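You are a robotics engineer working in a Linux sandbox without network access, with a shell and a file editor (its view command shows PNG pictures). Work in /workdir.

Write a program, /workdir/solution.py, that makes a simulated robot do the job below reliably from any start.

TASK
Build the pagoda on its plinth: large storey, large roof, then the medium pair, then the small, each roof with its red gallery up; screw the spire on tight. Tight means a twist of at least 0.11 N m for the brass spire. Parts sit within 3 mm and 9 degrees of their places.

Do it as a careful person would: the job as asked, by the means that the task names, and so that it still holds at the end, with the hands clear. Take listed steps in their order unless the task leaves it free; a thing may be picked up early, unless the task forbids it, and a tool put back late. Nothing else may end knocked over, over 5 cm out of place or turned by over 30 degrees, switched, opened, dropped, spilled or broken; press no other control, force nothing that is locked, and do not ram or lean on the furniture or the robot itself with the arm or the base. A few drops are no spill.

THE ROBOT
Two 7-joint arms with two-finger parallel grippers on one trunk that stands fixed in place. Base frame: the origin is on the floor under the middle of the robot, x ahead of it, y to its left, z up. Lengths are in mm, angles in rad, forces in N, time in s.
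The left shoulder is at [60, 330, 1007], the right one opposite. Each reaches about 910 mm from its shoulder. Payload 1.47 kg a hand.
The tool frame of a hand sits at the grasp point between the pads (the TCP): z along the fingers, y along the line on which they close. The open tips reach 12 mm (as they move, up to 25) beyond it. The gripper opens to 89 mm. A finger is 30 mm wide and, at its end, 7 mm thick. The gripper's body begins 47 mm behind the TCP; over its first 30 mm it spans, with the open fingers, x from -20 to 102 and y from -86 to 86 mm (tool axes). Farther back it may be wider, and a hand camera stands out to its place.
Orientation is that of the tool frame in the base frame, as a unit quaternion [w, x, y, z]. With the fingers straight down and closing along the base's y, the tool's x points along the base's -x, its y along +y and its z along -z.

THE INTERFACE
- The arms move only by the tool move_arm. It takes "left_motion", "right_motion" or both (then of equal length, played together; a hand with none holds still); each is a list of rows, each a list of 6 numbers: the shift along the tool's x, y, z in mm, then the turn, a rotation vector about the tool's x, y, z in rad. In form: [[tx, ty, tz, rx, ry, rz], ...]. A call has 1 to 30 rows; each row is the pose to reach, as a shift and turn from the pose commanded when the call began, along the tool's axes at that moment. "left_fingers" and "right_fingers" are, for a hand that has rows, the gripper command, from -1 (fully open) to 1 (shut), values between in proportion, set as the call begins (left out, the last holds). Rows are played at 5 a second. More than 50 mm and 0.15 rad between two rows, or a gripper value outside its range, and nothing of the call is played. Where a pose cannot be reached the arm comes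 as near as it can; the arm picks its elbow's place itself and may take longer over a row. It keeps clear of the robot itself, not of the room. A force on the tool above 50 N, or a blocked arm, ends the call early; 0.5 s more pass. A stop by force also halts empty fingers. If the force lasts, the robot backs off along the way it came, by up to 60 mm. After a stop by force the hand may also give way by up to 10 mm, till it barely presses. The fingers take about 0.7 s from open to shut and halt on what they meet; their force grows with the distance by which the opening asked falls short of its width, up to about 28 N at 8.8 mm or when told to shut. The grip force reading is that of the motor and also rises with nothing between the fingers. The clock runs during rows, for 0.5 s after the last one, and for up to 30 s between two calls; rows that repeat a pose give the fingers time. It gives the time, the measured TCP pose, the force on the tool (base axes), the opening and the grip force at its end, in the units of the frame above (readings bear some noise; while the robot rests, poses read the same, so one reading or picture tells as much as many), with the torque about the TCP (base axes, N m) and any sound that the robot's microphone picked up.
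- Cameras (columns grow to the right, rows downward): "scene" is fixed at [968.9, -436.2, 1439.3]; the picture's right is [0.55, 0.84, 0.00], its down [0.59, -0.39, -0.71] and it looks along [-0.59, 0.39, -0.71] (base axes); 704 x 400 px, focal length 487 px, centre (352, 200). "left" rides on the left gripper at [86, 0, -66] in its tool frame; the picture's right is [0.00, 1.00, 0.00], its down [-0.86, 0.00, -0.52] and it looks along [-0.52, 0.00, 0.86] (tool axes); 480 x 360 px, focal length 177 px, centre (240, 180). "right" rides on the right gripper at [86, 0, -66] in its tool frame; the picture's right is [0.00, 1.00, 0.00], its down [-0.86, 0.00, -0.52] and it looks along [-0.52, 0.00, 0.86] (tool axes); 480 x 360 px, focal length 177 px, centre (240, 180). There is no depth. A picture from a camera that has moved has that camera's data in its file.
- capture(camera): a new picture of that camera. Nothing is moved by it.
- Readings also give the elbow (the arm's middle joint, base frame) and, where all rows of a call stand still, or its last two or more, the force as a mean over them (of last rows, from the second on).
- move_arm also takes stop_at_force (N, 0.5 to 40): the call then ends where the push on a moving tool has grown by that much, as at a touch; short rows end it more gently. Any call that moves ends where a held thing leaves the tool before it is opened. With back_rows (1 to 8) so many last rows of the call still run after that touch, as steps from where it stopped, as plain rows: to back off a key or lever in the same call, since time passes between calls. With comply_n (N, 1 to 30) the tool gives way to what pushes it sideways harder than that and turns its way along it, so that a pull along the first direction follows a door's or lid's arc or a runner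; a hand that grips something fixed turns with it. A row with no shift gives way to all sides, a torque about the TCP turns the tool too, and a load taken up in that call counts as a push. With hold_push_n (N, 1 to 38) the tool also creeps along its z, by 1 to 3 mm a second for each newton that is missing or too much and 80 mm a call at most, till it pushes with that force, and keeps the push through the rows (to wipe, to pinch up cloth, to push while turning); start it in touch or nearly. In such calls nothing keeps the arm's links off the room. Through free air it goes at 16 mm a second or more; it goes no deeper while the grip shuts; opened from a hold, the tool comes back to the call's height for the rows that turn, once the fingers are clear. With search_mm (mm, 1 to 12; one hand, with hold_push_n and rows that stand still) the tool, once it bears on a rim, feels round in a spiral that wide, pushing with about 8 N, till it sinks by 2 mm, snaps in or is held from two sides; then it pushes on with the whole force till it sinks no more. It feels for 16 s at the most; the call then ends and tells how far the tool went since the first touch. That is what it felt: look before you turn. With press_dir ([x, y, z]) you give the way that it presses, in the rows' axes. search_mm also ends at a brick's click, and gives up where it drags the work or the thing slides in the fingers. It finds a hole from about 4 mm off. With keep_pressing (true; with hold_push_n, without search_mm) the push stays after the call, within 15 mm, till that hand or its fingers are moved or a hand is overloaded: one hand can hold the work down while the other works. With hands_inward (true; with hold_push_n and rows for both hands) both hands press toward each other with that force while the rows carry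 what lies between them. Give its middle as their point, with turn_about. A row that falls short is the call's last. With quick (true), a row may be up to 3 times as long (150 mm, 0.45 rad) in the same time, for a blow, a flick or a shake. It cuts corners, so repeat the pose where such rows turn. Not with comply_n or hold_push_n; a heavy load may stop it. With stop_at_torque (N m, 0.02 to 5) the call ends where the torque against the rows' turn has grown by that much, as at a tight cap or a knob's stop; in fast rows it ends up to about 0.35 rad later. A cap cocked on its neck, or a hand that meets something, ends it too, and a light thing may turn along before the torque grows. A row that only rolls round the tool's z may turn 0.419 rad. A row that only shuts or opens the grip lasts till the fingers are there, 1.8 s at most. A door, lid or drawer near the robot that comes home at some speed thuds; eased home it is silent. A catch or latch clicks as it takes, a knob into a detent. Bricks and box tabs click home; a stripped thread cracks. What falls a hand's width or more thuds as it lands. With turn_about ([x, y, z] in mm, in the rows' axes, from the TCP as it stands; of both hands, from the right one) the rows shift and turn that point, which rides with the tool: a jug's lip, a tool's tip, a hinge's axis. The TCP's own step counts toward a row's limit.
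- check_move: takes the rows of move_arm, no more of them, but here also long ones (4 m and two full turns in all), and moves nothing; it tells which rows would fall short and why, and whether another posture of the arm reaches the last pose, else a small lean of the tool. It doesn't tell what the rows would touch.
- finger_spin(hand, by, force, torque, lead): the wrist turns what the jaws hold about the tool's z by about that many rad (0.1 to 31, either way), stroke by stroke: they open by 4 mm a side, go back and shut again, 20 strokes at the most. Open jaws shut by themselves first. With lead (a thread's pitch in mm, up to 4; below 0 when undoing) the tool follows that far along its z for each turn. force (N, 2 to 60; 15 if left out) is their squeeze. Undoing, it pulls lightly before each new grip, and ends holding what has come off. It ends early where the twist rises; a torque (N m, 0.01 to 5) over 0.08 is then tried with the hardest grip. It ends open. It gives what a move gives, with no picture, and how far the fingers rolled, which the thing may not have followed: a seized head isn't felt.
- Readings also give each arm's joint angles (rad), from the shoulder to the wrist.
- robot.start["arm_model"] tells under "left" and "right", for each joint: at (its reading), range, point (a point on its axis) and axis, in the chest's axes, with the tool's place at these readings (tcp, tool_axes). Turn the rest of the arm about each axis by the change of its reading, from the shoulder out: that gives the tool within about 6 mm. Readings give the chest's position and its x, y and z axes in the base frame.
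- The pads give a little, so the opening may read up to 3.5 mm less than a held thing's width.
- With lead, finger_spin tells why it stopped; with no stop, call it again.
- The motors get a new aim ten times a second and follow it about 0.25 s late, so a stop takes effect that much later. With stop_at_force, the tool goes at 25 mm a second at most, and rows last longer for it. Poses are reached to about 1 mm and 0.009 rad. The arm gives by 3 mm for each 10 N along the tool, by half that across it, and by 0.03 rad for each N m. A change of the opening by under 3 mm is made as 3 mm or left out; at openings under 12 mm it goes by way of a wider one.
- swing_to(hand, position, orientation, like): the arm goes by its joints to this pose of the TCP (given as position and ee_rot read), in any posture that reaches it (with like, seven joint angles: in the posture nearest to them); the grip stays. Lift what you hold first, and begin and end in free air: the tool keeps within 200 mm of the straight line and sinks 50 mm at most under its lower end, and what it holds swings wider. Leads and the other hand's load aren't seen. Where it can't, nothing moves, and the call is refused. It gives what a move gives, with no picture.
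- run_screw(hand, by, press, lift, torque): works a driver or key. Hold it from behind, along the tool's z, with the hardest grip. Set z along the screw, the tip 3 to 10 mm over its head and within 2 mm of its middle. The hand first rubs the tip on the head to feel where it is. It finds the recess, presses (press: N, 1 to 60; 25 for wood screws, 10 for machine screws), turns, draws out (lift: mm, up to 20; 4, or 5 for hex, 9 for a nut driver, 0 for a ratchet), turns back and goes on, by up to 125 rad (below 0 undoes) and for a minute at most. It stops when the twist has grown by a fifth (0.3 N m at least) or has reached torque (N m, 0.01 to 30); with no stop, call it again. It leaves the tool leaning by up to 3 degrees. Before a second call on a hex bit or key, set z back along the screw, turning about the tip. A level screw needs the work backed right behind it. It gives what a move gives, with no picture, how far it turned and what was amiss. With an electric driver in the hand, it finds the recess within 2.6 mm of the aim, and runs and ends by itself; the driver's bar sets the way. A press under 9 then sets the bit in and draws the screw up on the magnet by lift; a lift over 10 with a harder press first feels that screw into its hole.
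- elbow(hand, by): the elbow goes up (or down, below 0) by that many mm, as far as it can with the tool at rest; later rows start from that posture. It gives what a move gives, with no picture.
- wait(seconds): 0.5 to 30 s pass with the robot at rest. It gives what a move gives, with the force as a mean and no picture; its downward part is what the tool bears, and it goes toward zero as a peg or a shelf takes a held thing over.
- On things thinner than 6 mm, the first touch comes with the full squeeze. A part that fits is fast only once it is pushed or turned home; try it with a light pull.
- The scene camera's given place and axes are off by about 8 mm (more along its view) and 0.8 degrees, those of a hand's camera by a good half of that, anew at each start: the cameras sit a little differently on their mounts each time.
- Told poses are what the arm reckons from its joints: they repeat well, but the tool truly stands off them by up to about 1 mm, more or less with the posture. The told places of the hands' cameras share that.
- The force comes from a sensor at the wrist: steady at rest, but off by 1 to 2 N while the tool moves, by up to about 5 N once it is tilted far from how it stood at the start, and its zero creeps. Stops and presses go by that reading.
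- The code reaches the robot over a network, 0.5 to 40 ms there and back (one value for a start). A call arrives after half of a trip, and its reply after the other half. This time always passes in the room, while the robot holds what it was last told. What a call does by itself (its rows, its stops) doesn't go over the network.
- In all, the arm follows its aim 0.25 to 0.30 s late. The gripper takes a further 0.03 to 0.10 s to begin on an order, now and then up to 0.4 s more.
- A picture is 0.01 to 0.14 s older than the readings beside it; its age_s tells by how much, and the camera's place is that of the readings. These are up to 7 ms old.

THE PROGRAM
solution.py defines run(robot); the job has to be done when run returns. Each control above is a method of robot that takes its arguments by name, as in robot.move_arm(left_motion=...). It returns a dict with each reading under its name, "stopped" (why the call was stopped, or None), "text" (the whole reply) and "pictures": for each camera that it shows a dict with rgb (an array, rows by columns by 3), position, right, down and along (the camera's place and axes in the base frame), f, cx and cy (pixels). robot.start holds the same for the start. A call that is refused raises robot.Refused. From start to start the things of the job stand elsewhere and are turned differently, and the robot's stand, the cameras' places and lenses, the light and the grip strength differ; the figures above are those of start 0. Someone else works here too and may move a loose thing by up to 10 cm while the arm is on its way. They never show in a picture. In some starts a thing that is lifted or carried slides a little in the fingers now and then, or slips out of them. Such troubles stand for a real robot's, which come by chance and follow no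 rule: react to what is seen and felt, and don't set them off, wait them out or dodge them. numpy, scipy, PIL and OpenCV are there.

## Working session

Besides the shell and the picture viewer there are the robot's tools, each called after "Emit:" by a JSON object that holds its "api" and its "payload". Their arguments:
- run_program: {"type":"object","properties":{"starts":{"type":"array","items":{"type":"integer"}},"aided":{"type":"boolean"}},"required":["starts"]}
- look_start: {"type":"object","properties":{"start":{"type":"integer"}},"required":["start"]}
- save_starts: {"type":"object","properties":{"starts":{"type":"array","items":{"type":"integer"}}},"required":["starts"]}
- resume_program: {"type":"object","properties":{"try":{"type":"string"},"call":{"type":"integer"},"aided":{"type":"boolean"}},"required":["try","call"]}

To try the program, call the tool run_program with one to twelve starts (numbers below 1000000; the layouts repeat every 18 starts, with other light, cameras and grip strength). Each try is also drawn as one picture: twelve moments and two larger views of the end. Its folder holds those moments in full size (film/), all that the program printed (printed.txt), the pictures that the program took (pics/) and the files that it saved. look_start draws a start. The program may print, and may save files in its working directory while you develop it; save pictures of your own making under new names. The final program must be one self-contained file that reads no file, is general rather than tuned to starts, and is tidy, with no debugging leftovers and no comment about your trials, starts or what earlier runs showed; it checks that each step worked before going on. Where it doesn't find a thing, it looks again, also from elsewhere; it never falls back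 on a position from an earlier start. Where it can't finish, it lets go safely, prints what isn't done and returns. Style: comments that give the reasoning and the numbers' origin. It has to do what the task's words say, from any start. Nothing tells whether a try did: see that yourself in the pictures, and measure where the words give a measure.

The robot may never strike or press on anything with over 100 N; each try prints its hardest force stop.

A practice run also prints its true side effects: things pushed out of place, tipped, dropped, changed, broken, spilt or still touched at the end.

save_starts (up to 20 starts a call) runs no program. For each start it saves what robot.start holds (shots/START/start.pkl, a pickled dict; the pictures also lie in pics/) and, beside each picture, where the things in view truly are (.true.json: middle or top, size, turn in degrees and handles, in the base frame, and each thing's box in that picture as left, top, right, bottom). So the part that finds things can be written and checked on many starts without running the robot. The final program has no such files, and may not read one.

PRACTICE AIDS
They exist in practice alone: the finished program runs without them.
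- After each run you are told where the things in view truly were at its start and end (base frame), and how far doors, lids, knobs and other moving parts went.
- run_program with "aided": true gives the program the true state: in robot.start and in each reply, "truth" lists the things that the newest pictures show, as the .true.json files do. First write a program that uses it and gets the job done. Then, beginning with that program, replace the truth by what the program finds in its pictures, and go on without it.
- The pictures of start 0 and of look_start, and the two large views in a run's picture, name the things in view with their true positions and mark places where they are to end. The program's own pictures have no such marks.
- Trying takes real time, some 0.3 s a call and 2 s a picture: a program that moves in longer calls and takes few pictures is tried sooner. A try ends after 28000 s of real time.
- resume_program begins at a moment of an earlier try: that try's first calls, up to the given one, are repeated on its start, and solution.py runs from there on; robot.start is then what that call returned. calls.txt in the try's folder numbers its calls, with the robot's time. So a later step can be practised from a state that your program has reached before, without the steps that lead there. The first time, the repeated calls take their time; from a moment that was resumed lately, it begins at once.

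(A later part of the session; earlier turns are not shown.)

```bash
cd /workdir; cat build.sh; wc -l src/*.py; cat src/a_base.py src/b_arm.py
```

```text
#!/bin/sh
# ./build.sh -> debug build; ./build.sh final -> tidy build
cd /workdir
if [ "$1" = final ]; then cat src/[a-y]*.py | grep -v '#DBG' > solution.py; else cat src/*.py > solution.py; fi
python3 -m py_compile solution.py; wc -l solution.py
   74 src/a_base.py
  148 src/b_arm.py
  199 src/c1_shapes.py
  342 src/c2_vision.py
  142 src/d_plan.py
   57 src/e_grasps.py
  365 src/f_job.py
   38 src/z_dbg.py
 1365 total
"""Build the pagoda on its plinth and screw the spire on."""
import itertools
import math

import cv2
import numpy as np
from scipy.linalg import block_diag
from scipy.optimize import linear_sum_assignment
from scipy.spatial.transform import Rotation

TABLE_Z = 760.0
POST_TOP = 185.0
X, Y, Z = np.eye(3)
DEG = math.pi / 180
RANDOM = np.random.default_rng(0)


def frame(position=(0, 0, 0), rotvec=(0, 0, 0)):
    """A pose as a 4 x 4 matrix."""
    pose = np.eye(4)
    pose[:3, :3] = cv2.Rodrigues(np.asarray(rotvec, float))[0]
    pose[:3, 3] = position
    return pose


def turn(rotvec):
    return frame(rotvec=rotvec)


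def shifted(pose, by):
    """The pose, moved along the base axes."""
    return frame(by) @ pose


def apply(pose, points):
    return np.asarray(points, float) @ pose[:3, :3].T + pose[:3, 3]


def between(a, b):
    """Shift and rotation vector that lead from pose a to pose b, in a's axes."""
    step = np.linalg.inv(a) @ b
    return np.r_[step[:3, 3], Rotation.from_matrix(step[:3, :3]).as_rotvec()]


def norm(v):
    return np.linalg.norm(v, axis=-1)


def tool(heading, tilt):
    """Fingers down, then tilted to point along the heading; the camera trails."""
    return turn(heading * Z) @ turn((math.pi - tilt) * Y)


def tip_reach(opening):
    """How far the finger tips reach beyond the TCP: they swing on 55 mm links."""
    return math.sqrt(55 ** 2 - (opening / 2 - 8.7) ** 2) - 29.9


class Trouble(Exception):
    """A step did not work out."""


class NoWay(Trouble):
    """The planner has found no route."""


class Lost(Trouble):
    """A thing is not where it should be."""

    def __init__(self, thing):
        super().__init__(f"the {thing.name} is not where it should be")
        self.thing = thing



FULL_OPENING = 88.7


class Arm:
    """One arm: its readings, its kinematics and its moves."""

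    def __init__(self, robot, side, readings):
        self.robot, self.side, self.readings = robot, side, readings
        model = robot.start["arm_model"][side]
        self.zero, self.limits, self.points, self.axes = (
            np.array(model[key], float) for key in ("at", "range", "point", "axis"))
        self.axes /= norm(self.axes)[:, None]
        self.tcp = frame(model["tcp"], Rotation.from_matrix(
            np.transpose(model["tool_axes"])).as_rotvec())
        self.chest = frame(robot.start["chest position"])
        self.shoulder = apply(self.chest, self.points[0])

    def read(self, name):
        return np.array(self.readings[f"{self.side}_{name}"], float)

    @property
    def pose(self):
        rotation = Rotation.from_quat(np.roll(self.read("ee_rot"), -1))
        return frame(self.read("position"), rotation.as_rotvec())

    @property
    def joints(self):
        return self.read("joint angles")

    @property
    def opening(self):
        return float(self.read("width"))

    def call(self, control, **arguments):
        reply = getattr(self.robot, control)(**arguments)
        self.readings.update(reply)
        return reply

    def forward(self, joints):
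        """Tool poses, joint places and joint axes for many postures at once."""
        pose = np.tile(self.chest, (len(joints), 1, 1))
        places, axes = [], []
        for point, axis, angle in zip(self.points, self.axes, (joints - self.zero).T):
            places.append(pose[:, :3, :3] @ point + pose[:, :3, 3])
            axes.append(pose[:, :3, :3] @ axis)
            step = np.tile(np.eye(4), (len(joints), 1, 1))
            step[:, :3, :3] = Rotation.from_rotvec(angle[:, None] * axis).as_matrix()
            step[:, :3, 3] = point - step[:, :3, :3] @ point
            pose = pose @ step
        return pose @ self.tcp, np.stack(places, 1), np.stack(axes, 1)

    def step_toward(self, joints, goals):
        """The least joint motion toward the goals, which is how the arm plays rows."""
        pose, places, axes = self.forward(joints)
        twist = goals[:, :3, :3] @ pose[:, :3, :3].transpose(0, 2, 1)
        error = np.c_[(goals - pose)[:, :3, 3] / 1000,
                      Rotation.from_matrix(twist).as_rotvec()]
        lever = (pose[:, None, :3, 3] - places) / 1000
        columns = np.concatenate([np.cross(axes, lever), axes], 2)
        gram = columns.transpose(0, 2, 1) @ columns + 1e-4 * np.eye(6)
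        change = (columns @ np.linalg.solve(gram, error[..., None]))[..., 0]
        change /= np.maximum(1, np.abs(change).max(1, keepdims=True) / 0.5)
        return joints + change, norm(error)

    def postures(self, goals):
        """For each goal one elbow-up posture, from a random lean of the upper arm."""
        count = len(goals)
        sign = self.axes[0, 2]
        away = goals[:, :3, 3] - 200 * goals[:, :3, 2] - self.shoulder
        bearing = np.arctan2(away[:, 1], away[:, 0])
        joints = np.tile([0, 0, 0, 1.7, 0, 1.0, 0], (count, 1))
        joints[:, 1] = RANDOM.uniform(-1.0, 1.0, count)
        joints[:, 2] = RANDOM.uniform(-1.8, 1.8, count)
        joints[:, 0] = sign * bearing - joints[:, 2]
        pose, _, axes = self.forward(joints)
        joints[:, 6] = np.arctan2(
            (np.cross(pose[:, :3, 1], goals[:, :3, 1]) * axes[:, 6]).sum(1),
            (pose[:, :3, 1] * goals[:, :3, 1]).sum(1))
        for _ in range(14):
            joints, _ = self.step_toward(joints, goals)
        return (joints + math.pi) % (2 * math.pi) - math.pi

    def move(self, *goals, step=35.0, rest=0, opening=None, **options):
        """Go straight from goal to goal, step mm a row; returns why it stopped early."""
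        poses, last = [], self.pose
        for goal in goals:
            way = between(last, goal)
            rows = max(1, math.ceil(max(norm(way[:3]) / step, norm(way[3:]) / 0.12)))
            poses += [last @ frame(way[:3] * k / rows, way[3:] * k / rows)
                      for k in range(1, rows + 1)]
            last = goal
        poses += [last] * rest
        if opening is not None:
            options[self.side + "_fingers"] = float(np.clip(1 - 2 * opening / FULL_OPENING, -1, 1))
        for first in range(0, len(poses), 24):
            options[self.side + "_motion"] = [
                between(self.pose, pose).tolist() for pose in poses[first:first + 24]]
            stopped = self.call("move_arm", **options)["stopped"]
            if stopped:
                return stopped
        return None

    def go(self, *goals, **options):
        """A move that nothing should stop."""
        stopped = self.move(*goals, **options)
        if stopped:
            raise Trouble(stopped)

    def roll(self, angle, step, lead=0, rest=0, **options):
        """Turn about the tool's z, step rad a row, advancing lead mm a turn."""
        count = max(1, math.ceil(abs(angle) / step))
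        rows = [[0, 0, lead * part / (2 * math.pi), 0, 0, part]
                for part in np.linspace(0, angle, count + 1)[1:].tolist()]
        options[self.side + "_motion"] = rows + rows[-1:] * rest
        return self.call("move_arm", **options)["stopped"]

    def set_fingers(self, opening):
        self.move(self.pose, opening=opening, rest=1)

    def swing(self, joints):
        pose = self.forward(joints[None])[0][0]
        quaternion = np.roll(Rotation.from_matrix(pose[:3, :3]).as_quat(), 1)
        return self.call("swing_to", hand=self.side, position=pose[:3, 3].tolist(),
                         orientation=quaternion.tolist(), like=joints.tolist())["stopped"]

    def spheres(self, joints, opening):
        """Centres and radii of balls that cover fingers, hand and arm, in this order."""
        pose, places, axes = self.forward(joints)
        pad, tip = opening / 2, tip_reach(opening)
        hand = [(x, side * (pad + 4), tip - back, 5 + back / 8)
                for x in (-10, 0, 10) for side in (-1, 1) for back in (5, 20)]
        for side in (-1, 1):
            hand += [(0, side * (pad + 12), tip - 42, 17),
                     (0, side * (50 + pad / 2), -35 - pad * 0.7, 15), (0, side * 24, -76, 35)]
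        hand += [(-44, 0, -99, 27), (93, 0, -78, 19)]
        hand += [(0, 0, z, 50) for z in (-120, -165, -210, -255)]
        hand = np.array(hand, float)
        centres = hand[:, :3] @ pose[:, :3, :3].transpose(0, 2, 1) + pose[:, None, :3, 3]
        elbow, wrist = places[:, 3], places[:, 5]
        back = axes[:, 4] * np.sign(((elbow - wrist) * axes[:, 4]).sum(1, keepdims=True))
        outward = axes[:, 5] * np.sign(self.shoulder[1])
        links = [(0, 0, 48), (0, 62, 44), (50, 62, 44), (100, 50, 44), (150, 20, 48),
                 (200, 0, 50), (250, 0, 52), (300, 0, 55)]
        arm = [wrist + along * back + aside * outward for along, aside, _ in links] + [elbow]
        radii = np.r_[hand[:, 3], [radius for *_, radius in links], 85]
        return np.concatenate([centres, np.stack(arm, 1)], 1), radii
```

```bash
cd /workdir; cat src/c1_shapes.py src/c2_vision.py
```

```text
# ---- The things. Sizes in mm, measured in close pictures and between the fingers.

RED, TILE, STONE, BRASS, WINDOW, WOOD = range(6)
HOLE = 10.3  # the post is 10 square
BEVEL = 0.4  # rounded edges make a block look this much narrower


def spaced(length, pitch, least=1):
    """Shares from 0 to 1 that divide a length evenly, ends left out."""
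    count = max(least, round(length / pitch))
    return (np.arange(count)[:, None] + 0.5) / count


class Shape:
    """What a thing looks like: painted spots, points on its edges, and solids that hide."""

    def __init__(self):
        self.solids = []  # planes of convex bodies: normal, offset
        self.spots = np.zeros((0, 7))  # place, normal times area, paint
        self.edges = np.zeros((0, 13))  # place, tangent, both faces' normals, outline only

    def edge(self, a, b, normal, other, outline=False):
        length = norm(b - a)
        rest = np.r_[(b - a) / length, normal, other, outline]
        places = a + spaced(length, 3) * (b - a)
        self.edges = np.r_[self.edges, np.c_[places, np.tile(rest, (len(places), 1))]]

    def face(self, corners, normal, paint, pitch):
        a, b, c, d = corners
        for up in spaced(norm(c + d - a - b) / 2, pitch):
            left, right = a + up * (d - a), b + up * (c - b)
            places = left + spaced(norm(right - left), pitch) * (right - left)
            rest = np.r_[normal * pitch * norm(right - left) / len(places), paint]
            self.spots = np.r_[self.spots, np.c_[places, np.tile(rest, (len(places), 1))]]

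    def outline(self, corners, normal, paint=None):
        """A figure drawn on a face, and the paint inside it."""
        for a, b in zip(corners, np.roll(corners, -1, 0)):
            self.edge(a, b, normal, normal)
        places = self.spots[:, :3]
        inside = ((places > corners.min(0) - 0.1) & (places < corners.max(0) + 0.1)).all(1)
        if paint is not None:
            self.spots[inside, 6] = paint

    def block(self, low, high, paint, sides=4, rims=(0, 1)):
        """An upright frustum between two (width, height); with many sides it is round."""
        rings = polygon(*low, sides), polygon(*high, sides)
        normals = np.cross(np.roll(rings[0], -1, 0) - rings[0], rings[1] - rings[0])
        normals /= norm(normals)[:, None]
        self.solids.append(np.r_[np.c_[normals, (normals * rings[0]).sum(1)],
                                 [[0, 0, -1, -low[1]], [0, 0, 1, high[1]]]])
        pitch = 3 + low[0] / 20
        for k, normal in enumerate(normals):
            (a, b), (d, c) = (ring[[k, (k + 1) % sides]] for ring in rings)
            self.edge(a, d, normal, normals[k - 1], sides > 4)
            if 0 in rims:
                self.edge(a, b, normal, -Z)
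            if 1 in rims:
                self.edge(d, c, normal, Z)
            if paint != WOOD:
                self.face((a, b, c, d), normal, paint, pitch)
                self.face((a, b, a * Z, a * Z), -Z, paint, pitch)
                self.face((d, c, d * Z, d * Z), Z, paint, pitch)

    def add(self, other, height):
        """Put another shape on top, and forget what is then buried."""
        self.solids += [np.c_[planes[:, :3], planes[:, 3] + height * planes[:, 2]]
                        for planes in other.solids]
        self.spots = np.r_[self.spots, other.spots + height * np.eye(7)[2]]
        self.edges = np.r_[self.edges, other.edges + height * np.eye(13)[2]]
        outside = self.spots[:, :3] + 0.5 * self.spots[:, 3:6] / norm(self.spots[:, 3:6])[:, None]
        self.spots = self.spots[~hidden(outside, outside, self.solids)]
        self.edges = self.edges[~hidden(self.edges[:, :3], self.edges[:, :3], self.solids)]
        return self


def polygon(width, height, sides):
    angles = (np.arange(sides) - 0.5) * 2 * math.pi / sides
    radius = width / 2 / math.cos(math.pi / sides)
    return np.c_[radius * np.cos(angles), radius * np.sin(angles), np.full(sides, height)]


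def box(low, high):
    return np.c_[np.r_[np.eye(3), -np.eye(3)], np.r_[high, np.negative(low)]]


def hidden(points, eye, solids, grow=-0.2):
    """Which points have a solid between them and the eye?"""
    result = np.zeros(len(points), bool)
    for planes in solids:
        height = points @ planes[:, :3].T - planes[:, 3] - grow
        slope = (eye - points) @ planes[:, :3].T + 1e-9
        crossing = -height / slope
        enter = np.where(slope < 0, crossing, 0).max(1, initial=0)
        result |= enter < np.where(slope > 0, crossing, 1).min(1, initial=1)
    return result


def storey_shape(width, height, windows, window, pane):
    """A red block; on each side windows at these places, with frame and pane of these sizes."""
    shape = Shape()
    shape.block((width - BEVEL, BEVEL), (width - BEVEL, height), RED)
    shape.outline(polygon(HOLE, height, 4), Z)
    shape.outline(polygon(HOLE, 0, 4), -Z)
    for side in (turn(k * 90 * DEG * Z) for k in range(4)):
        for middle, size in itertools.product(windows, (window, pane)):
            corners = polygon(1, 0, 4)[:, [2, 0, 1]] * (0, *size) 
            corners += ((width - BEVEL) / 2, middle, height / 2)
            shape.outline(apply(side, corners), side[:3, 0], WINDOW)
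    return shape


def roof_shape(width, gallery):
    shape = Shape()
    shape.block((width, 0), (width, 3), TILE)
    shape.block((width, 3), (gallery - 2, 12.2), TILE, rims=())
    shape.block((gallery - BEVEL, 12.2), (gallery - BEVEL / 2, 23), RED)
    shape.outline(polygon(HOLE, 23, 4), Z)
    shape.outline(polygon(HOLE, 0, 4), -Z)
    return Shape().add(shape, 0)


def plinth_shape():
    shape = Shape()
    shape.block((87.6, 0), (87.6, 12), STONE)
    shape.block((69.3, 12), (69.3, 22), STONE)
    shape.block((10, 22), (10, 162), WOOD, rims=())
    shape.block((10, 162), (6.6, 172), WOOD, rims=(1,))
    shape.block((6, 172), (6, 183), BRASS, 16, rims=())
    shape.block((6, 183), (3.5, POST_TOP), BRASS, 16, rims=(1,))
    return Shape().add(shape, 0)


def spire_shape():
    shape = Shape()
    shape.block((25.2, 0), (25.2, 14), BRASS, 20)
    shape.outline(polygon(6.6, 0, 12), -Z)
    for low, high in (((23, 14), (15, 21)), ((15, 21), (5, 24)), ((14.5, 26), (9, 55)),
                      ((4, 61), (7.5, 65)), ((7.5, 65), (2, 71))):
        shape.block(low, high, BRASS, 12, rims=())
    return Shape().add(shape, 0)


class Estimate:
    """A pose and its uncertainty: shift and turn along the axes that it is given in."""

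    def __init__(self, pose, doubt):
        self.set(pose, doubt)

    def set(self, pose, doubt):
        self.pose, self.covariance = pose, np.diag(np.square(doubt))


class Thing(Estimate):
    """A part. Its pose is in the base frame or, while it is held, in the holder's tool frame."""

    def __init__(self, name, shape, width, height, grip, paint, rests):
        super().__init__(None, np.ones(6))
        self.name, self.shape, self.paint = name, shape, paint
        self.width, self.height, self.grip = width, height, grip
        self.holder = None
        # The ways it can lie on the table: tipped about its y, its bulk over the origin.
        self.rests = []
        bulk = np.average(shape.spots[:, :3], 0, norm(shape.spots[:, 3:6]))
        for tipped in (turn(angle * DEG * Y) @ frame(-bulk) for angle in rests):
            lowest = apply(tipped, shape.edges[:, :3])[:, 2].min()
            self.rests.append(shifted(tipped, (TABLE_Z - lowest) * Z))

    @property
    def middle(self):
        return apply(self.pose, self.height / 2 * Z)

    @property
    def bounds(self):
        return (self.pose @ frame(self.height / 2 * Z),
                np.array([self.width, self.width, self.height]) / 2)


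def make_things():
    """The plinth, the six parts in their order, and the spire."""
    def storey(size, width, height, *windows):
        return Thing(size + " storey", storey_shape(width, height, *windows),
                     width, height, width, RED, (0, 90))

    def roof(size, width, gallery):
        leaning = 180 - math.atan2(21, (width - gallery) / 2) / DEG
        return Thing(size + " roof", roof_shape(width, gallery),
                     width, 23, gallery, RED, (0, 180, leaning))

    return [Thing("plinth", plinth_shape(), 88, 22, 0, STONE, (0,)),
            storey("large", 52, 32, (-15.6, 0, 15.6), (10.5, 21.3), (6.8, 12)),
            roof("large", 92, 48),
            storey("medium", 44, 28, (-9.9, 9.9), (15.5, 18.8), (8.7, 10.5)),
            roof("medium", 80, 40),
            storey("small", 36, 25, (0,), (28.7, 16.4), (14.3, 9.4)),
            roof("small", 68, 28),
            Thing("spire", spire_shape(), 26, 70, 25.3, BRASS, (99, 0))]


# ---- Seeing

FLAT = np.array([1, 1, 0, 0, 0, 1])  # the ways in which a thing on the table can move


def ramp(values, zero, one):
    return np.clip((values - zero) / (one - zero), 0, 1)


def blur(image, pixels):
    return cv2.GaussianBlur(image, (0, 0), pixels)


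def lookup(image, pixels, interpolation=cv2.INTER_LINEAR):
    """The image's values at a 2D array of pixel places; 0 outside it."""
    return cv2.remap(image, pixels.astype(np.float32), None, interpolation)


def nudged(pose, twists):
    """Copies of a pose, each shifted and then turned about its own origin."""
    poses = np.tile(pose, (len(twists), 1, 1))
    poses[:, :3, :3] = Rotation.from_rotvec(twists[:, 3:]).as_matrix() @ pose[:3, :3]
    poses[:, :3, 3] += twists[:, :3]
    return poses


class View:
    """A picture, prepared for matching shapes. mount corrects the camera's told place."""

    def __init__(self, picture, mount, arm=None):
        self.rgb = picture["rgb"].astype(np.float32)
        self.mount, self.f = mount, picture["f"]
        self.centre = np.array([picture["cx"], picture["cy"]]) - 0.5
        self.told = frame(picture["position"], Rotation.from_matrix(np.transpose(
            [picture["right"], picture["down"], picture["along"]])).as_rotvec())
        self.hand, self.cover = np.eye(4), []
        if arm:
            pad, tip = arm.opening / 2, tip_reach(arm.opening)
            finger = [box((-15, pad, tip - 40), (15, pad + 8, tip)),
                      box((-17, pad + 2, -60), (17, pad + 16, tip - 17)),
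                      box((-20, pad + 4, -90), (20, 90, tip - 33))]
            self.hand = arm.pose
            self.cover = [box((-36, -70, -150), (36, 70, -45)), *finger,
                          *(planes * (1, -1, 1, 1) for planes in finger)]
        # Ratios of the channels don't change with the light's strength. Redness: red paint
        # 0.55, table -0.1, brass -0.6. Warmth: grey 0.2, floor 0.45, table 0.7, brass 1.3.
        red, green, blue = np.log(blur(self.rgb, 0.7) + 8).transpose(2, 0, 1)
        redness, warmth = red - 2 * green + blue, red - blue
        painted = ramp(redness, 0.03, 0.3) * ramp(warmth, 0.15, 0.35)
        grey = ramp(warmth, 0.6, 0.35) * (1 - painted)
        self.wood = (ramp(warmth, 0.3, 0.5) * ramp(warmth, 1.1, 0.9)
                     * ramp(redness, -0.24, -0.17) * (1 - painted) * ramp(green, 3.7, 4.0))
        brass = ramp(warmth - redness, 0.95, 1.35) * ramp(redness, -0.15, -0.3)
        glint = ramp(green, 5.0, 5.3) * cv2.morphologyEx(brass, cv2.MORPH_CLOSE, np.ones((7, 7)))
        self.paints = {RED: painted, TILE: grey * ramp(green, 5.3, 4.9), WINDOW: 1 - painted,
                       STONE: grey * ramp(blur(green, 2), 3.3, 3.8) * ramp(blur(green, 2), 5.45, 5.25),
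                       BRASS: np.maximum(brass, glint)}
        # Edge directions as doubled angles: the same for both polarities, 0 in speckle.
        smooth = blur(self.rgb, 0.6)
        dx, dy = (cv2.Sobel(smooth, -1, *order, scale=1 / 8) for order in ((1, 0), (0, 1)))
        floor = (2 + 0.06 * smooth.mean(2)) ** 2
        self.slopes = np.dstack([(dx * dx - dy * dy).sum(2), 2 * (dx * dy).sum(2)])
        self.slopes /= (0.5 * (dx * dx + dy * dy).sum(2) + 0.5 * cv2.dilate((dx * dx + dy * dy).sum(2), None) + floor)[..., None]

    @property
    def pose(self):
        return self.told @ self.mount.pose

    def seen_from(self, thing):
        """The camera's pose in the frame that the thing's pose is given in."""
        return np.linalg.inv(self.hand) @ self.pose if thing.holder else self.pose

    def pixels(self, points):
        """Where points, given in the camera's axes, show."""
        return self.centre + self.f * points[..., :2] / np.maximum(points[..., 2:], 1)

    def values(self, image, points):
        """An image's values at a 2D array of points in the base frame."""
        return lookup(image, self.pixels(apply(np.linalg.inv(self.pose), points)))


class Sighting(Estimate):
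    """A thing's shape, fitted to one picture."""

    def __init__(self, view, thing, pose, doubt, others=()):
        super().__init__(pose, doubt)
        self.view, self.thing, self.eye = view, thing, view.seen_from(thing)
        self.screens = [(view.hand, view.cover)] + [
            (view.hand @ other.pose if other.holder else other.pose, other.shape.solids)
            for other in others if other is not thing and other.pose is not None]
        self.quality = 0.0
        self.select()

    def select(self):
        """Keep the spots and edge points that can show at the present pose."""
        view, shape = self.view, self.thing.shape
        to_camera = np.linalg.inv(self.eye) @ self.pose
        eye = np.linalg.inv(to_camera)[:3, 3]

        def unhidden(rows):
            points = apply(to_camera, rows[:, :3])
            keep = (np.abs(view.pixels(points) - view.centre) < view.centre - 4).all(1)
            keep &= ~hidden(rows[:, :3], eye, shape.solids)
            for pose, solids in self.screens:
                local = np.linalg.inv(pose) @ view.pose
                keep &= ~hidden(apply(local, points), local[:3, 3], solids, 0.5)
            return rows[keep]

        edges, spots = shape.edges, shape.spots
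        one, two = (((eye - edges[:, :3]) * edges[:, k:k + 3]).sum(1) > 0 for k in (6, 9))
        edges = edges[np.where(edges[:, 12], one ^ two, one | two)]
        self.edges = unhidden(edges)
        self.showing = len(self.edges) / max(1, len(edges))
        rays = eye - spots[:, :3]
        spots = np.c_[spots, (rays * spots[:, 3:6]).sum(1) / norm(rays) ** 3]
        spots = spots[spots[:, 7] > 0]
        self.spots = unhidden(spots[RANDOM.permutation(len(spots))[:250]])
        return len(self.edges) > 15 and len(self.spots) > 15

    def project(self, poses, edges):
        """Pixels of edge points, and the edges' directions there, for many poses."""
        to_camera = np.linalg.inv(self.eye) @ poses
        axes = to_camera[:, :3, :3].transpose(0, 2, 1)
        points = edges[:, :3] @ axes + to_camera[:, None, :3, 3]
        pixels = self.view.pixels(points)
        along = self.view.pixels(points + 0.1 * edges[:, 3:6] @ axes) - pixels
        return pixels, along / (norm(along)[..., None] + 1e-9)

    def paint_match(self, poses):
        """The share of the thing's picture that has the right paint, less the rest."""
        to_camera = np.linalg.inv(self.eye) @ poses
        pixels = self.view.pixels(self.spots[:, :3] @ to_camera[:, :3, :3].transpose(0, 2, 1)
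                                  + to_camera[:, None, :3, 3])
        total = weights = 0
        for paint in np.unique(self.spots[:, 6]):
            mine = self.spots[:, 6] == paint
            areas = self.spots[mine, 7] / math.sqrt(self.spots[mine, 7].sum())
            total = total + lookup(self.view.paints[int(paint)], pixels[:, mine]) @ areas
            weights += areas.sum()
        return total / weights

    def match(self, poses):
        pixels, along = self.project(poses, self.edges[::1 + len(self.edges) // 250])
        slopes = lookup(self.view.slopes, pixels)
        u, v = along[..., 0], along[..., 1]
        agree = slopes[..., 0] * (v * v - u * u) - slopes[..., 1] * 2 * u * v
        return agree.mean(1) + 1.5 * self.paint_match(poses)

    def search(self, spread, rounds=6, count=150):
        """Random search that narrows down on the best tenth of each round."""
        covariance = np.diag(np.square(spread))
        for _ in range(rounds):
            if not self.select():
                return -1
            twists = RANDOM.multivariate_normal(np.zeros(6), covariance, count)
            twists[0] = 0
            poses = nudged(self.pose, twists)
            scores = self.match(poses)
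            best = np.argsort(-scores)[:count // 10]
            self.pose, away = poses[best[0]], twists[best] - twists[best[0]]
            covariance = 0.1 * covariance + 0.6 * away.T @ away / len(away)
        return scores.max()

    def trace(self, reach):
        """Across each edge point, find the nearest clear step in colour, to a part of a pixel."""
        (pixels,), (along,) = self.project(self.pose[None], self.edges)
        across = along[:, ::-1] * (1, -1)
        offsets = np.arange(-reach - 1, reach + 1.1, 0.25)
        line = pixels[:, None] + offsets[:, None] * across[:, None]
        colours = sum(lookup(self.view.rgb, line + k * along[:, None], cv2.INTER_CUBIC)
                      for k in (-1, 0, 1)) / 3
        steps = norm(colours[:, 6:] - colours[:, :-6])
        steps /= 5 + 0.1 * colours.mean((1, 2))[:, None]  # 1 is about the grain
        before, at, after, offsets = steps[:, :-2], steps[:, 1:-1], steps[:, 2:], offsets[4:-4]
        peaks = np.where((at > before) & (at >= after) & (at > 1), np.sqrt(at), 0)
        best = np.arange(len(at)), (peaks * np.exp(-(offsets / reach) ** 2)).argmax(1)
        bend = np.minimum(before[best] - 2 * at[best] + after[best], -1e-6)
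        offset = offsets[best[1]] + 0.125 * (before[best] - after[best]) / bend
        found = peaks[best] > 0
        self.points, self.across = self.edges[found, :3], across[found]
        self.pixels = (pixels + offset[:, None] * across)[found]
        self.weights = ramp(at[best][found], 0.5, 3)
        return np.mean(found * np.exp(-(np.minimum(np.abs(offset), 9) / 0.7) ** 2))

    def misses(self, pose):
        """How far the traced edges lie off, and how that changes with the pose and the mount."""
        view = self.view
        eye = view.seen_from(self.thing)
        arms = self.points @ pose[:3, :3].T
        points = (arms + pose[:3, 3] - eye[:3, 3]) @ eye[:3, :3]
        misses = ((view.pixels(points) - self.pixels) * self.across).sum(1)
        depth = np.maximum(points[:, 2:], 1)
        pull = view.f / depth * np.c_[self.across, -(self.across * points[:, :2] / depth).sum(1)]
        on_thing = pull @ eye[:3, :3].T
        return (misses, np.c_[on_thing, np.cross(arms, on_thing)],
                -np.c_[pull, np.cross(points, pull)])

    def refine(self):
        """Settle the pose on the traced edges and judge the fit, from 0 to 1."""
        covariance = self.covariance
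        for reach in (2.5, 1.5):
            if not self.select():
                return self
            self.trace(reach)
            adjust([(self, self)], soft=reach / 3)
            self.covariance = covariance
        self.support, self.colour = self.trace(1.5), self.paint_match(self.pose[None])[0]
        self.quality = self.support * self.colour
        return self


def adjust(pairs, mounts=(), soft=0.5):
    """Robust least squares: move the estimates of (sighting, estimate) pairs, and the mounts.

    Neighbouring edge points err alike, so a sighting counts as 30 points good to 0.3 pixels.
    """
    estimates = list(dict.fromkeys([estimate for _, estimate in pairs] + list(mounts)))
    slots = {estimate: slice(6 * k, 6 * k + 6) for k, estimate in enumerate(estimates)}
    prior = np.linalg.inv(block_diag(*(estimate.covariance for estimate in estimates)))
    moved = np.zeros(len(prior))
    for width in soft * np.array([8, 4, 2, 1, 1, 1] if len(pairs) > 1 else [2, 1, 1]):
        normal, slope = prior.copy(), prior @ moved
        for sighting, estimate in pairs:
            misses, by_pose, by_mount = sighting.misses(estimate.pose)
            rows = np.zeros((len(misses), len(prior)))
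            rows[:, slots[estimate]] = by_pose
            if sighting.view.mount in slots:
                rows[:, slots[sighting.view.mount]] = by_mount
            weights = sighting.weights / (1 + (misses / width) ** 2)
            weights *= 30 / max(30, len(misses)) / 0.3 ** 2
            normal += rows.T * weights @ rows
            slope += rows.T * weights @ misses
        step = -np.linalg.solve(normal, slope)
        moved += step
        for estimate, slot in slots.items():
            estimate.pose = nudged(estimate.pose, step[None, slot])[0]
    covariance = np.linalg.inv(normal)
    for estimate, slot in slots.items():
        estimate.covariance = covariance[slot, slot]


def sight(view, thing, others, spread=None):
    """Fit the thing near the pose where it is believed to be; if that is poor, farther out."""
    doubt = np.sqrt(np.diag(thing.covariance))
    spread = doubt if spread is None else np.array(spread)
    sightings = []
    for scale in (0.5, 1, 1, 2, 2):
        sighting = Sighting(view, thing, thing.pose, np.maximum(doubt, spread), others)
        sighting.search(scale * spread)
        sightings.append(sighting.refine())
        if len(sightings) > 1 and max(one.quality for one in sightings) > 0.6:
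            break
    return max(sightings, key=lambda one: one.quality)


def table_grid(region, height):
    """Points 3 mm apart between the region's two corners, at a height over the table."""
    x, y = np.meshgrid(*(np.arange(low, high, 3.0) for low, high in np.transpose(region)))
    return np.dstack([x, y, np.full_like(x, TABLE_Z + height)])


def align(view, others):
    """Shift a camera's mount till it shows the red faces where the other views do."""
    grid = table_grid([(150, -500), (850, 550)], 25)
    own, *rest = (blur(one.values(one.paints[RED], grid), 2) for one in (view, *others))
    overlap = cv2.matchTemplate(sum(rest), own[20:-20, 20:-20], cv2.TM_CCORR)
    shift = 3.0 * (np.array(cv2.minMaxLoc(overlap)[3]) - 20)
    view.mount.pose = shifted(view.mount.pose, np.r_[shift, 0] @ view.told[:3, :3])


def find_corner(views):
    """The table's front right corner: where the views begin to agree on wood at its height."""
    def begin(profile):
        level = np.percentile(profile, 90)
        if level < 0.2:
            raise Trouble("the table is not to be seen")
        return np.cumsum(np.where(profile > 0.4 * level, 1, -0.5)).argmin()

    grid = table_grid([(150, -600), (750, 250)], 0)
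    wood = sum(view.values(view.wood + view.paints[RED], grid) for view in views)
    seen = sum(view.values(np.ones_like(view.wood), grid) for view in views)
    wood = (wood / np.maximum(seen, 2)) ** 2
    front = begin(wood[len(wood) // 2:].mean(0))
    return grid[begin(wood[:, front + 3:front + 18].mean(1)), front, :2]


def blobs(view, paint, height, region):
    """Middles of the patches of a paint that lie within a region of the table."""
    grid = table_grid(region, height)
    plan = view.values(view.paints[paint], grid)
    size = {RED: 3, BRASS: 3}.get(paint, 8)
    patch = blur(plan, size) - 0.7 * blur(plan, 2 * size)
    peaks = (patch == cv2.dilate(patch, np.ones((2 * size + 5,) * 2))) & (patch > 0.08)
    return grid[peaks][np.argsort(-patch[peaks])][:14] * (1, 1, 0)


def candidates(view, thing, region, rests):
    """Fit the thing to every patch that it may be."""
    found = []
    for rest in rests:
        paint = TILE if thing.paint == RED and rest[2, 2] < -0.5 else thing.paint
        square = thing.paint != BRASS and abs(rest[2, 2]) > 0.99
        for place in blobs(view, paint, 22 if paint == RED else 12, region):
            best, score = None, 0.9
            for yaw in np.arange(0, 90 if square else 360, 45) * DEG:
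                sighting = Sighting(view, thing, frame(place, yaw * Z) @ rest,
                                    (5, 5, 1, 0.01, 0.01, 0.2))
                value = sighting.search(FLAT * (7, 7, 0, 0, 0, 0.25), 2, 100)
                if value > score:
                    best, score = sighting, value
            if best:
                best.search(FLAT * (3, 3, 0, 0, 0, 0.12), 3, 100)
                found.append(best.refine())
    return [sighting for sighting in found if sighting.showing > 0.6 and sighting.quality > 0.2]


def find_things(views, things, region, known=(), tumbled=False):
    """Look for the things all over the region; gives each one that is found its best sighting.

    Fits at the same place add up over the views, and each place goes to one thing only.
    """
    places, votes, best = [], {}, {}
    for view, (row, thing) in itertools.product(views, enumerate(things)):
        for sighting in candidates(view, thing, region, thing.rests[:None if tumbled else 1]):
            middle = apply(sighting.pose, thing.height / 2 * Z)[:2]
            if any(norm(other.middle[:2] - middle) < 25 for other in known):
                continue
            if not places or norm(places - middle).min() > 35:
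                places.append(middle)
            key = row, norm(places - middle).argmin()
            seen = votes.setdefault(key, {})
            seen[view] = max(seen.get(view, 0), sighting.quality)
            best[key] = max(best.get(key, sighting), sighting,
                            key=lambda one: one.quality + 0.3 * bool(one.view.cover))
    table = np.zeros((len(things), len(places)))
    for key, seen in votes.items():
        table[key] = sum(quality ** 2 for quality in seen.values())
    find_things.table = table  #DBG
    return {things[key[0]]: best[key] for key in zip(*linear_sum_assignment(-table))
            if table[key] > 0.3 ** 2 * (len(views) + 0.5)}
```

```bash
cd /workdir; cat src/d_plan.py src/e_grasps.py
```

```text
FINGER_BALLS, HAND_BALLS = 12, 24


def gaps(centres, radii, boxes):
    """Distance of each ball from the nearest of the boxes (pose, half sizes)."""
    gap = np.full(centres.shape[:-1], 1e3)
    for pose, half in boxes:
        outside = np.abs((centres - pose[:3, 3]) @ pose[:3, :3]) - half
        gap = np.minimum(gap, norm(np.maximum(outside, 0)))
    return gap - radii


class Planner:
    """Chooses the arm, its posture and one of several routes for the tool."""

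    def __init__(self, arms, corner):
        self.arms = arms
        self.active = arms[0]
        self.loose, self.pagoda = [], []
        self.room = [(frame([corner[0] + 115, corner[1] - 262, 1000]), [48, 200, 1000]),
                     (frame([corner[0] + 620, corner[1] - 225, 460]), [400, 200, 460]),
                     (frame([corner[0] + 620, corner[1] - 310, 650]), [400, 200, 650])]

    def strain(self, arm, joints, opening, at_pagoda=False):
        """0 for a posture with room to spare, 1 or more for one that is ruled out."""
        centres, radii = arm.spheres(joints, opening)
        links = slice(HAND_BALLS, None)
        things = gaps(centres, radii, self.loose + self.pagoda)
        near = gaps(centres, radii, self.loose) if at_pagoda else things
        other = next(one for one in self.arms if one is not arm)
        balls, sizes = other.spheres(other.joints[None], other.opening)
        body = slice(FINGER_BALLS, None)
        apart = norm(centres[:, body, None] - balls[0, body]) - radii[body, None] - sizes[body]
        margins = (  # value, least allowed, comfortable
            (gaps(centres, radii, self.room).min(1), 10, 60),
            (near[:, :FINGER_BALLS].min(1), 0.5, 6),
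            (near[:, FINGER_BALLS:HAND_BALLS].min(1), 3, 15),
            (things[:, links].min(1), 20, 60),
            ((centres[:, links, 2] - radii[links]).min(1) - TABLE_Z, 60, 120),
            (apart.min((1, 2)), 30, 70),
            (np.minimum(joints - arm.limits[:, 0], arm.limits[:, 1] - joints).min(1), 0.08, 0.35),
            (joints[:, 3], 0.62, 1.0))
        return np.max([np.maximum(0, (fine - value) / (fine - least))
                       for value, least, fine in margins], axis=0)

    def rate(self, arm, routes, opening, pagoda_from, from_here=False):
        """Play each route from several postures; returns routes, postures and costs."""
        routes = np.array(routes)
        index = np.repeat(np.arange(len(routes)), 1 if from_here else 20)
        first = joints = (np.tile(arm.joints, (len(index), 1)) if from_here
                          else arm.postures(routes[index, 0]))
        worst, travel = np.zeros((2, len(index)))
        for leg in range(routes.shape[1] - 1):
            ways = np.array([between(route[leg], route[leg + 1]) for route in routes])
            steps = 1 + int(max(norm(ways[:, :3]).max() / 25, norm(ways[:, 3:]).max() / 0.15))
            for share in np.arange(1, steps + 1) / steps:
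                if not len(index):
                    return index, first, worst
                goals = np.array([route[leg] @ frame(way[:3] * share, way[3:] * share)
                                  for route, way in zip(routes, ways)])[index]
                before = joints
                for _ in range(3):
                    joints, error = arm.step_toward(joints, goals)
                change = np.abs(joints - before).max(1)
                worst = np.maximum(worst, self.strain(arm, joints, opening, leg >= pagoda_from))
                keep = (worst < 1) & (error < 0.003) & (change < 0.45)
                index, first, joints, worst, travel = (
                    values[keep] for values in (index, first, joints, worst, travel + change))
        return index, first, 4 * worst ** 2 + 0.1 * travel

    def swing_path(self, arm, goal):
        """Postures that lead the empty hand to the goal posture through free air."""
        start = arm.joints
        ends = arm.forward(np.array([start, goal]))[0][:, 2, 3]
        allowed = max(1.0, self.strain(arm, start[None], arm.opening)[0] + 0.05)
        share = np.linspace(0, 1, 41)[:, None]
        best = None
        for spread in [0] + [0.25] * 25 + [0.6] * 40:
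            bow = RANDOM.normal(0, spread, 7)
            path = start + share * (goal - start) + np.sin(math.pi * share) * bow
            worst = self.strain(arm, path, arm.opening).max()
            lowest = arm.forward(path)[0][:, 2, 3].min()
            cost = 4 * worst ** 2 + 0.5 * norm(bow)
            if worst < allowed and lowest > min(ends.min(), TABLE_Z + POST_TOP + 45) - 10:
                if best is None or cost < best[0]:
                    best = cost, path
                if cost < 0.5:
                    break
        return None if best is None else best[1]

    def swing(self, arm, goal):
        path = self.swing_path(arm, goal)
        if path is None:
            return False
        length = (np.abs(np.diff(path, axis=0)).sum(0) * [1, 1, 1, 1, 1, 1, 0.3]).max()
        stops = np.linspace(0, len(path) - 1, 2 + int(length / 0.5))[1:].astype(int)
        try:
            return not any(arm.swing(path[stop]) for stop in stops)
        except arm.robot.Refused as e:
            print('refused', e)  #DBG
            return False

    def options(self, arm, routes, penalties, opening, pagoda_from):
        """The arm's six best choices as (cost, arm, route's number, first posture)."""
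        index, first, cost = self.rate(arm, routes, opening, pagoda_from)
        cost = cost + np.asarray(penalties)[index] + 0.06 * norm(first - arm.joints)
        return [(cost[k], arm, index[k], first[k]) for k in np.argsort(cost)[:6]]

    def take(self, options):
        for cost, arm, choice, joints in sorted(options, key=lambda option: option[0]):
            log('  plan', arm.side, choice, round(cost, 2), joints.round(2))  #DBG
            if self.swing(arm, joints):
                return arm, choice
        raise NoWay("no arm has a clear way")

    def park(self, arm):
        """Fold the arm in front of its shoulder, as far outward as there is room for."""
        outward = np.sign(arm.shoulder[1])
        choices = list(itertools.product((0, 20, 40, 60), range(0, 360, 60)))
        routes = [[frame(arm.shoulder, outward * bearing * DEG * Z) @ frame([250, 0, 70])
                   @ tool(heading * DEG, 0)] * 2 for bearing, heading in choices]
        self.take(self.options(arm, routes, [abs(bearing - 40) / 20 for bearing, _ in choices],
                               arm.opening, 9))

    def begin(self, routes, penalties, opening, pagoda_from=9):
        """Bring the best arm to the start of the best route; returns both."""
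        options = self.options(self.active, routes, penalties, opening, pagoda_from)
        if not options or options[0][0] > 3:  # cramped: see whether the other arm does better
            self.park(self.active)
            options = [option for arm in self.arms
                       for option in self.options(arm, routes, penalties, opening, pagoda_from)]
        self.active, choice = self.take(options)
        return self.active, choice

    def onward(self, arm, routes, pagoda_from=9):
        """The number of the best route from where the arm is, or None."""
        index, _, cost = self.rate(arm, [[arm.pose, *route] for route in routes],
                                   arm.opening, pagoda_from, from_here=True)
        return index[cost.argmin()] if len(index) else None


# ---- Ways to hold the parts

CARRY = POST_TOP + 22  # height of a carried part's underside over the table
SPARE = 16  # the open fingers leave 8 mm on either side


def quarter_turns(pose, count=4):
    return [pose @ turn(k * 2 * math.pi / count * Z) for k in range(count)]


def from_above(grip, lowest, tilt=0.0, back=0.0):
    """The tool, tilted toward x and this far behind the z axis, its pads' corner at lowest."""
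    height = lowest + tip_reach(grip) * math.cos(tilt) + 15 * abs(math.sin(tilt))
    return frame([-back, 0, height]) @ tool(0, tilt)


def grasps(part, seat):
    """Tool poses, in the part's frame, with which it can go down to its seat, and their costs."""
    if part.paint == BRASS:
        if part.pose[2, 2] > 0.7:
            return [(from_above(part.grip, 4), 0)]
        # Across the cup; the pads end 2 mm under its base, so that they clear the gallery.
        across = frame([7 - tip_reach(part.grip), 0, 13], 90 * DEG * Y)
        return [(across @ turn(math.pi * Z), 0), (across, 1)]
    lowest = 13.5 if part.grip < part.width else 0.4 * part.height  # 13.5: just over the tiles
    if seat < 100:  # the post would run into the palm; at 33 degrees it passes 5 mm ahead of it
        return [(from_above(part.grip, lowest, 33 * DEG, 13), 0)]
    return [(from_above(part.grip, lowest, 12 * DEG), 0.2),
            (from_above(part.grip, lowest, 30 * DEG, 8), 0)]


def viewpoints(part, foot):
    """Two poses of a held part from which the camera sees past it to the post, in stereo."""
    ahead, height = (-60, CARRY - 8) if part.paint == BRASS else (part.width / 2 - 5, CARRY)
    return [foot @ frame([ahead, aside, height]) for aside in (-28, 28)]


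def over_post(part, foot, grasp, seat):
    """The tool's way from the first viewpoint down to the seat."""
    poses = viewpoints(part, foot) + [shifted(foot, CARRY * Z), shifted(foot, seat * Z)]
    return [pose @ grasp for pose in poses]


def routes_to_post(part, pagoda):
    """Every way from the part's place to its seat: (grasp, cost, tool poses)."""
    lying = part.pose[2, 2] < 0.7
    seat = pagoda.height + 6 * lying
    ways = []
    for (grasp, cost), start, foot in itertools.product(
            grasps(part, seat), quarter_turns(part.pose, 1 if lying else 4),
            quarter_turns(pagoda.pose, 16 if lying else 4)):
        above = shifted(start @ grasp, (CARRY + 20 * lying) * Z)
        ways.append((grasp, cost,
                     [above, start @ grasp, above, *over_post(part, foot, grasp, seat)]))
    return ways
```

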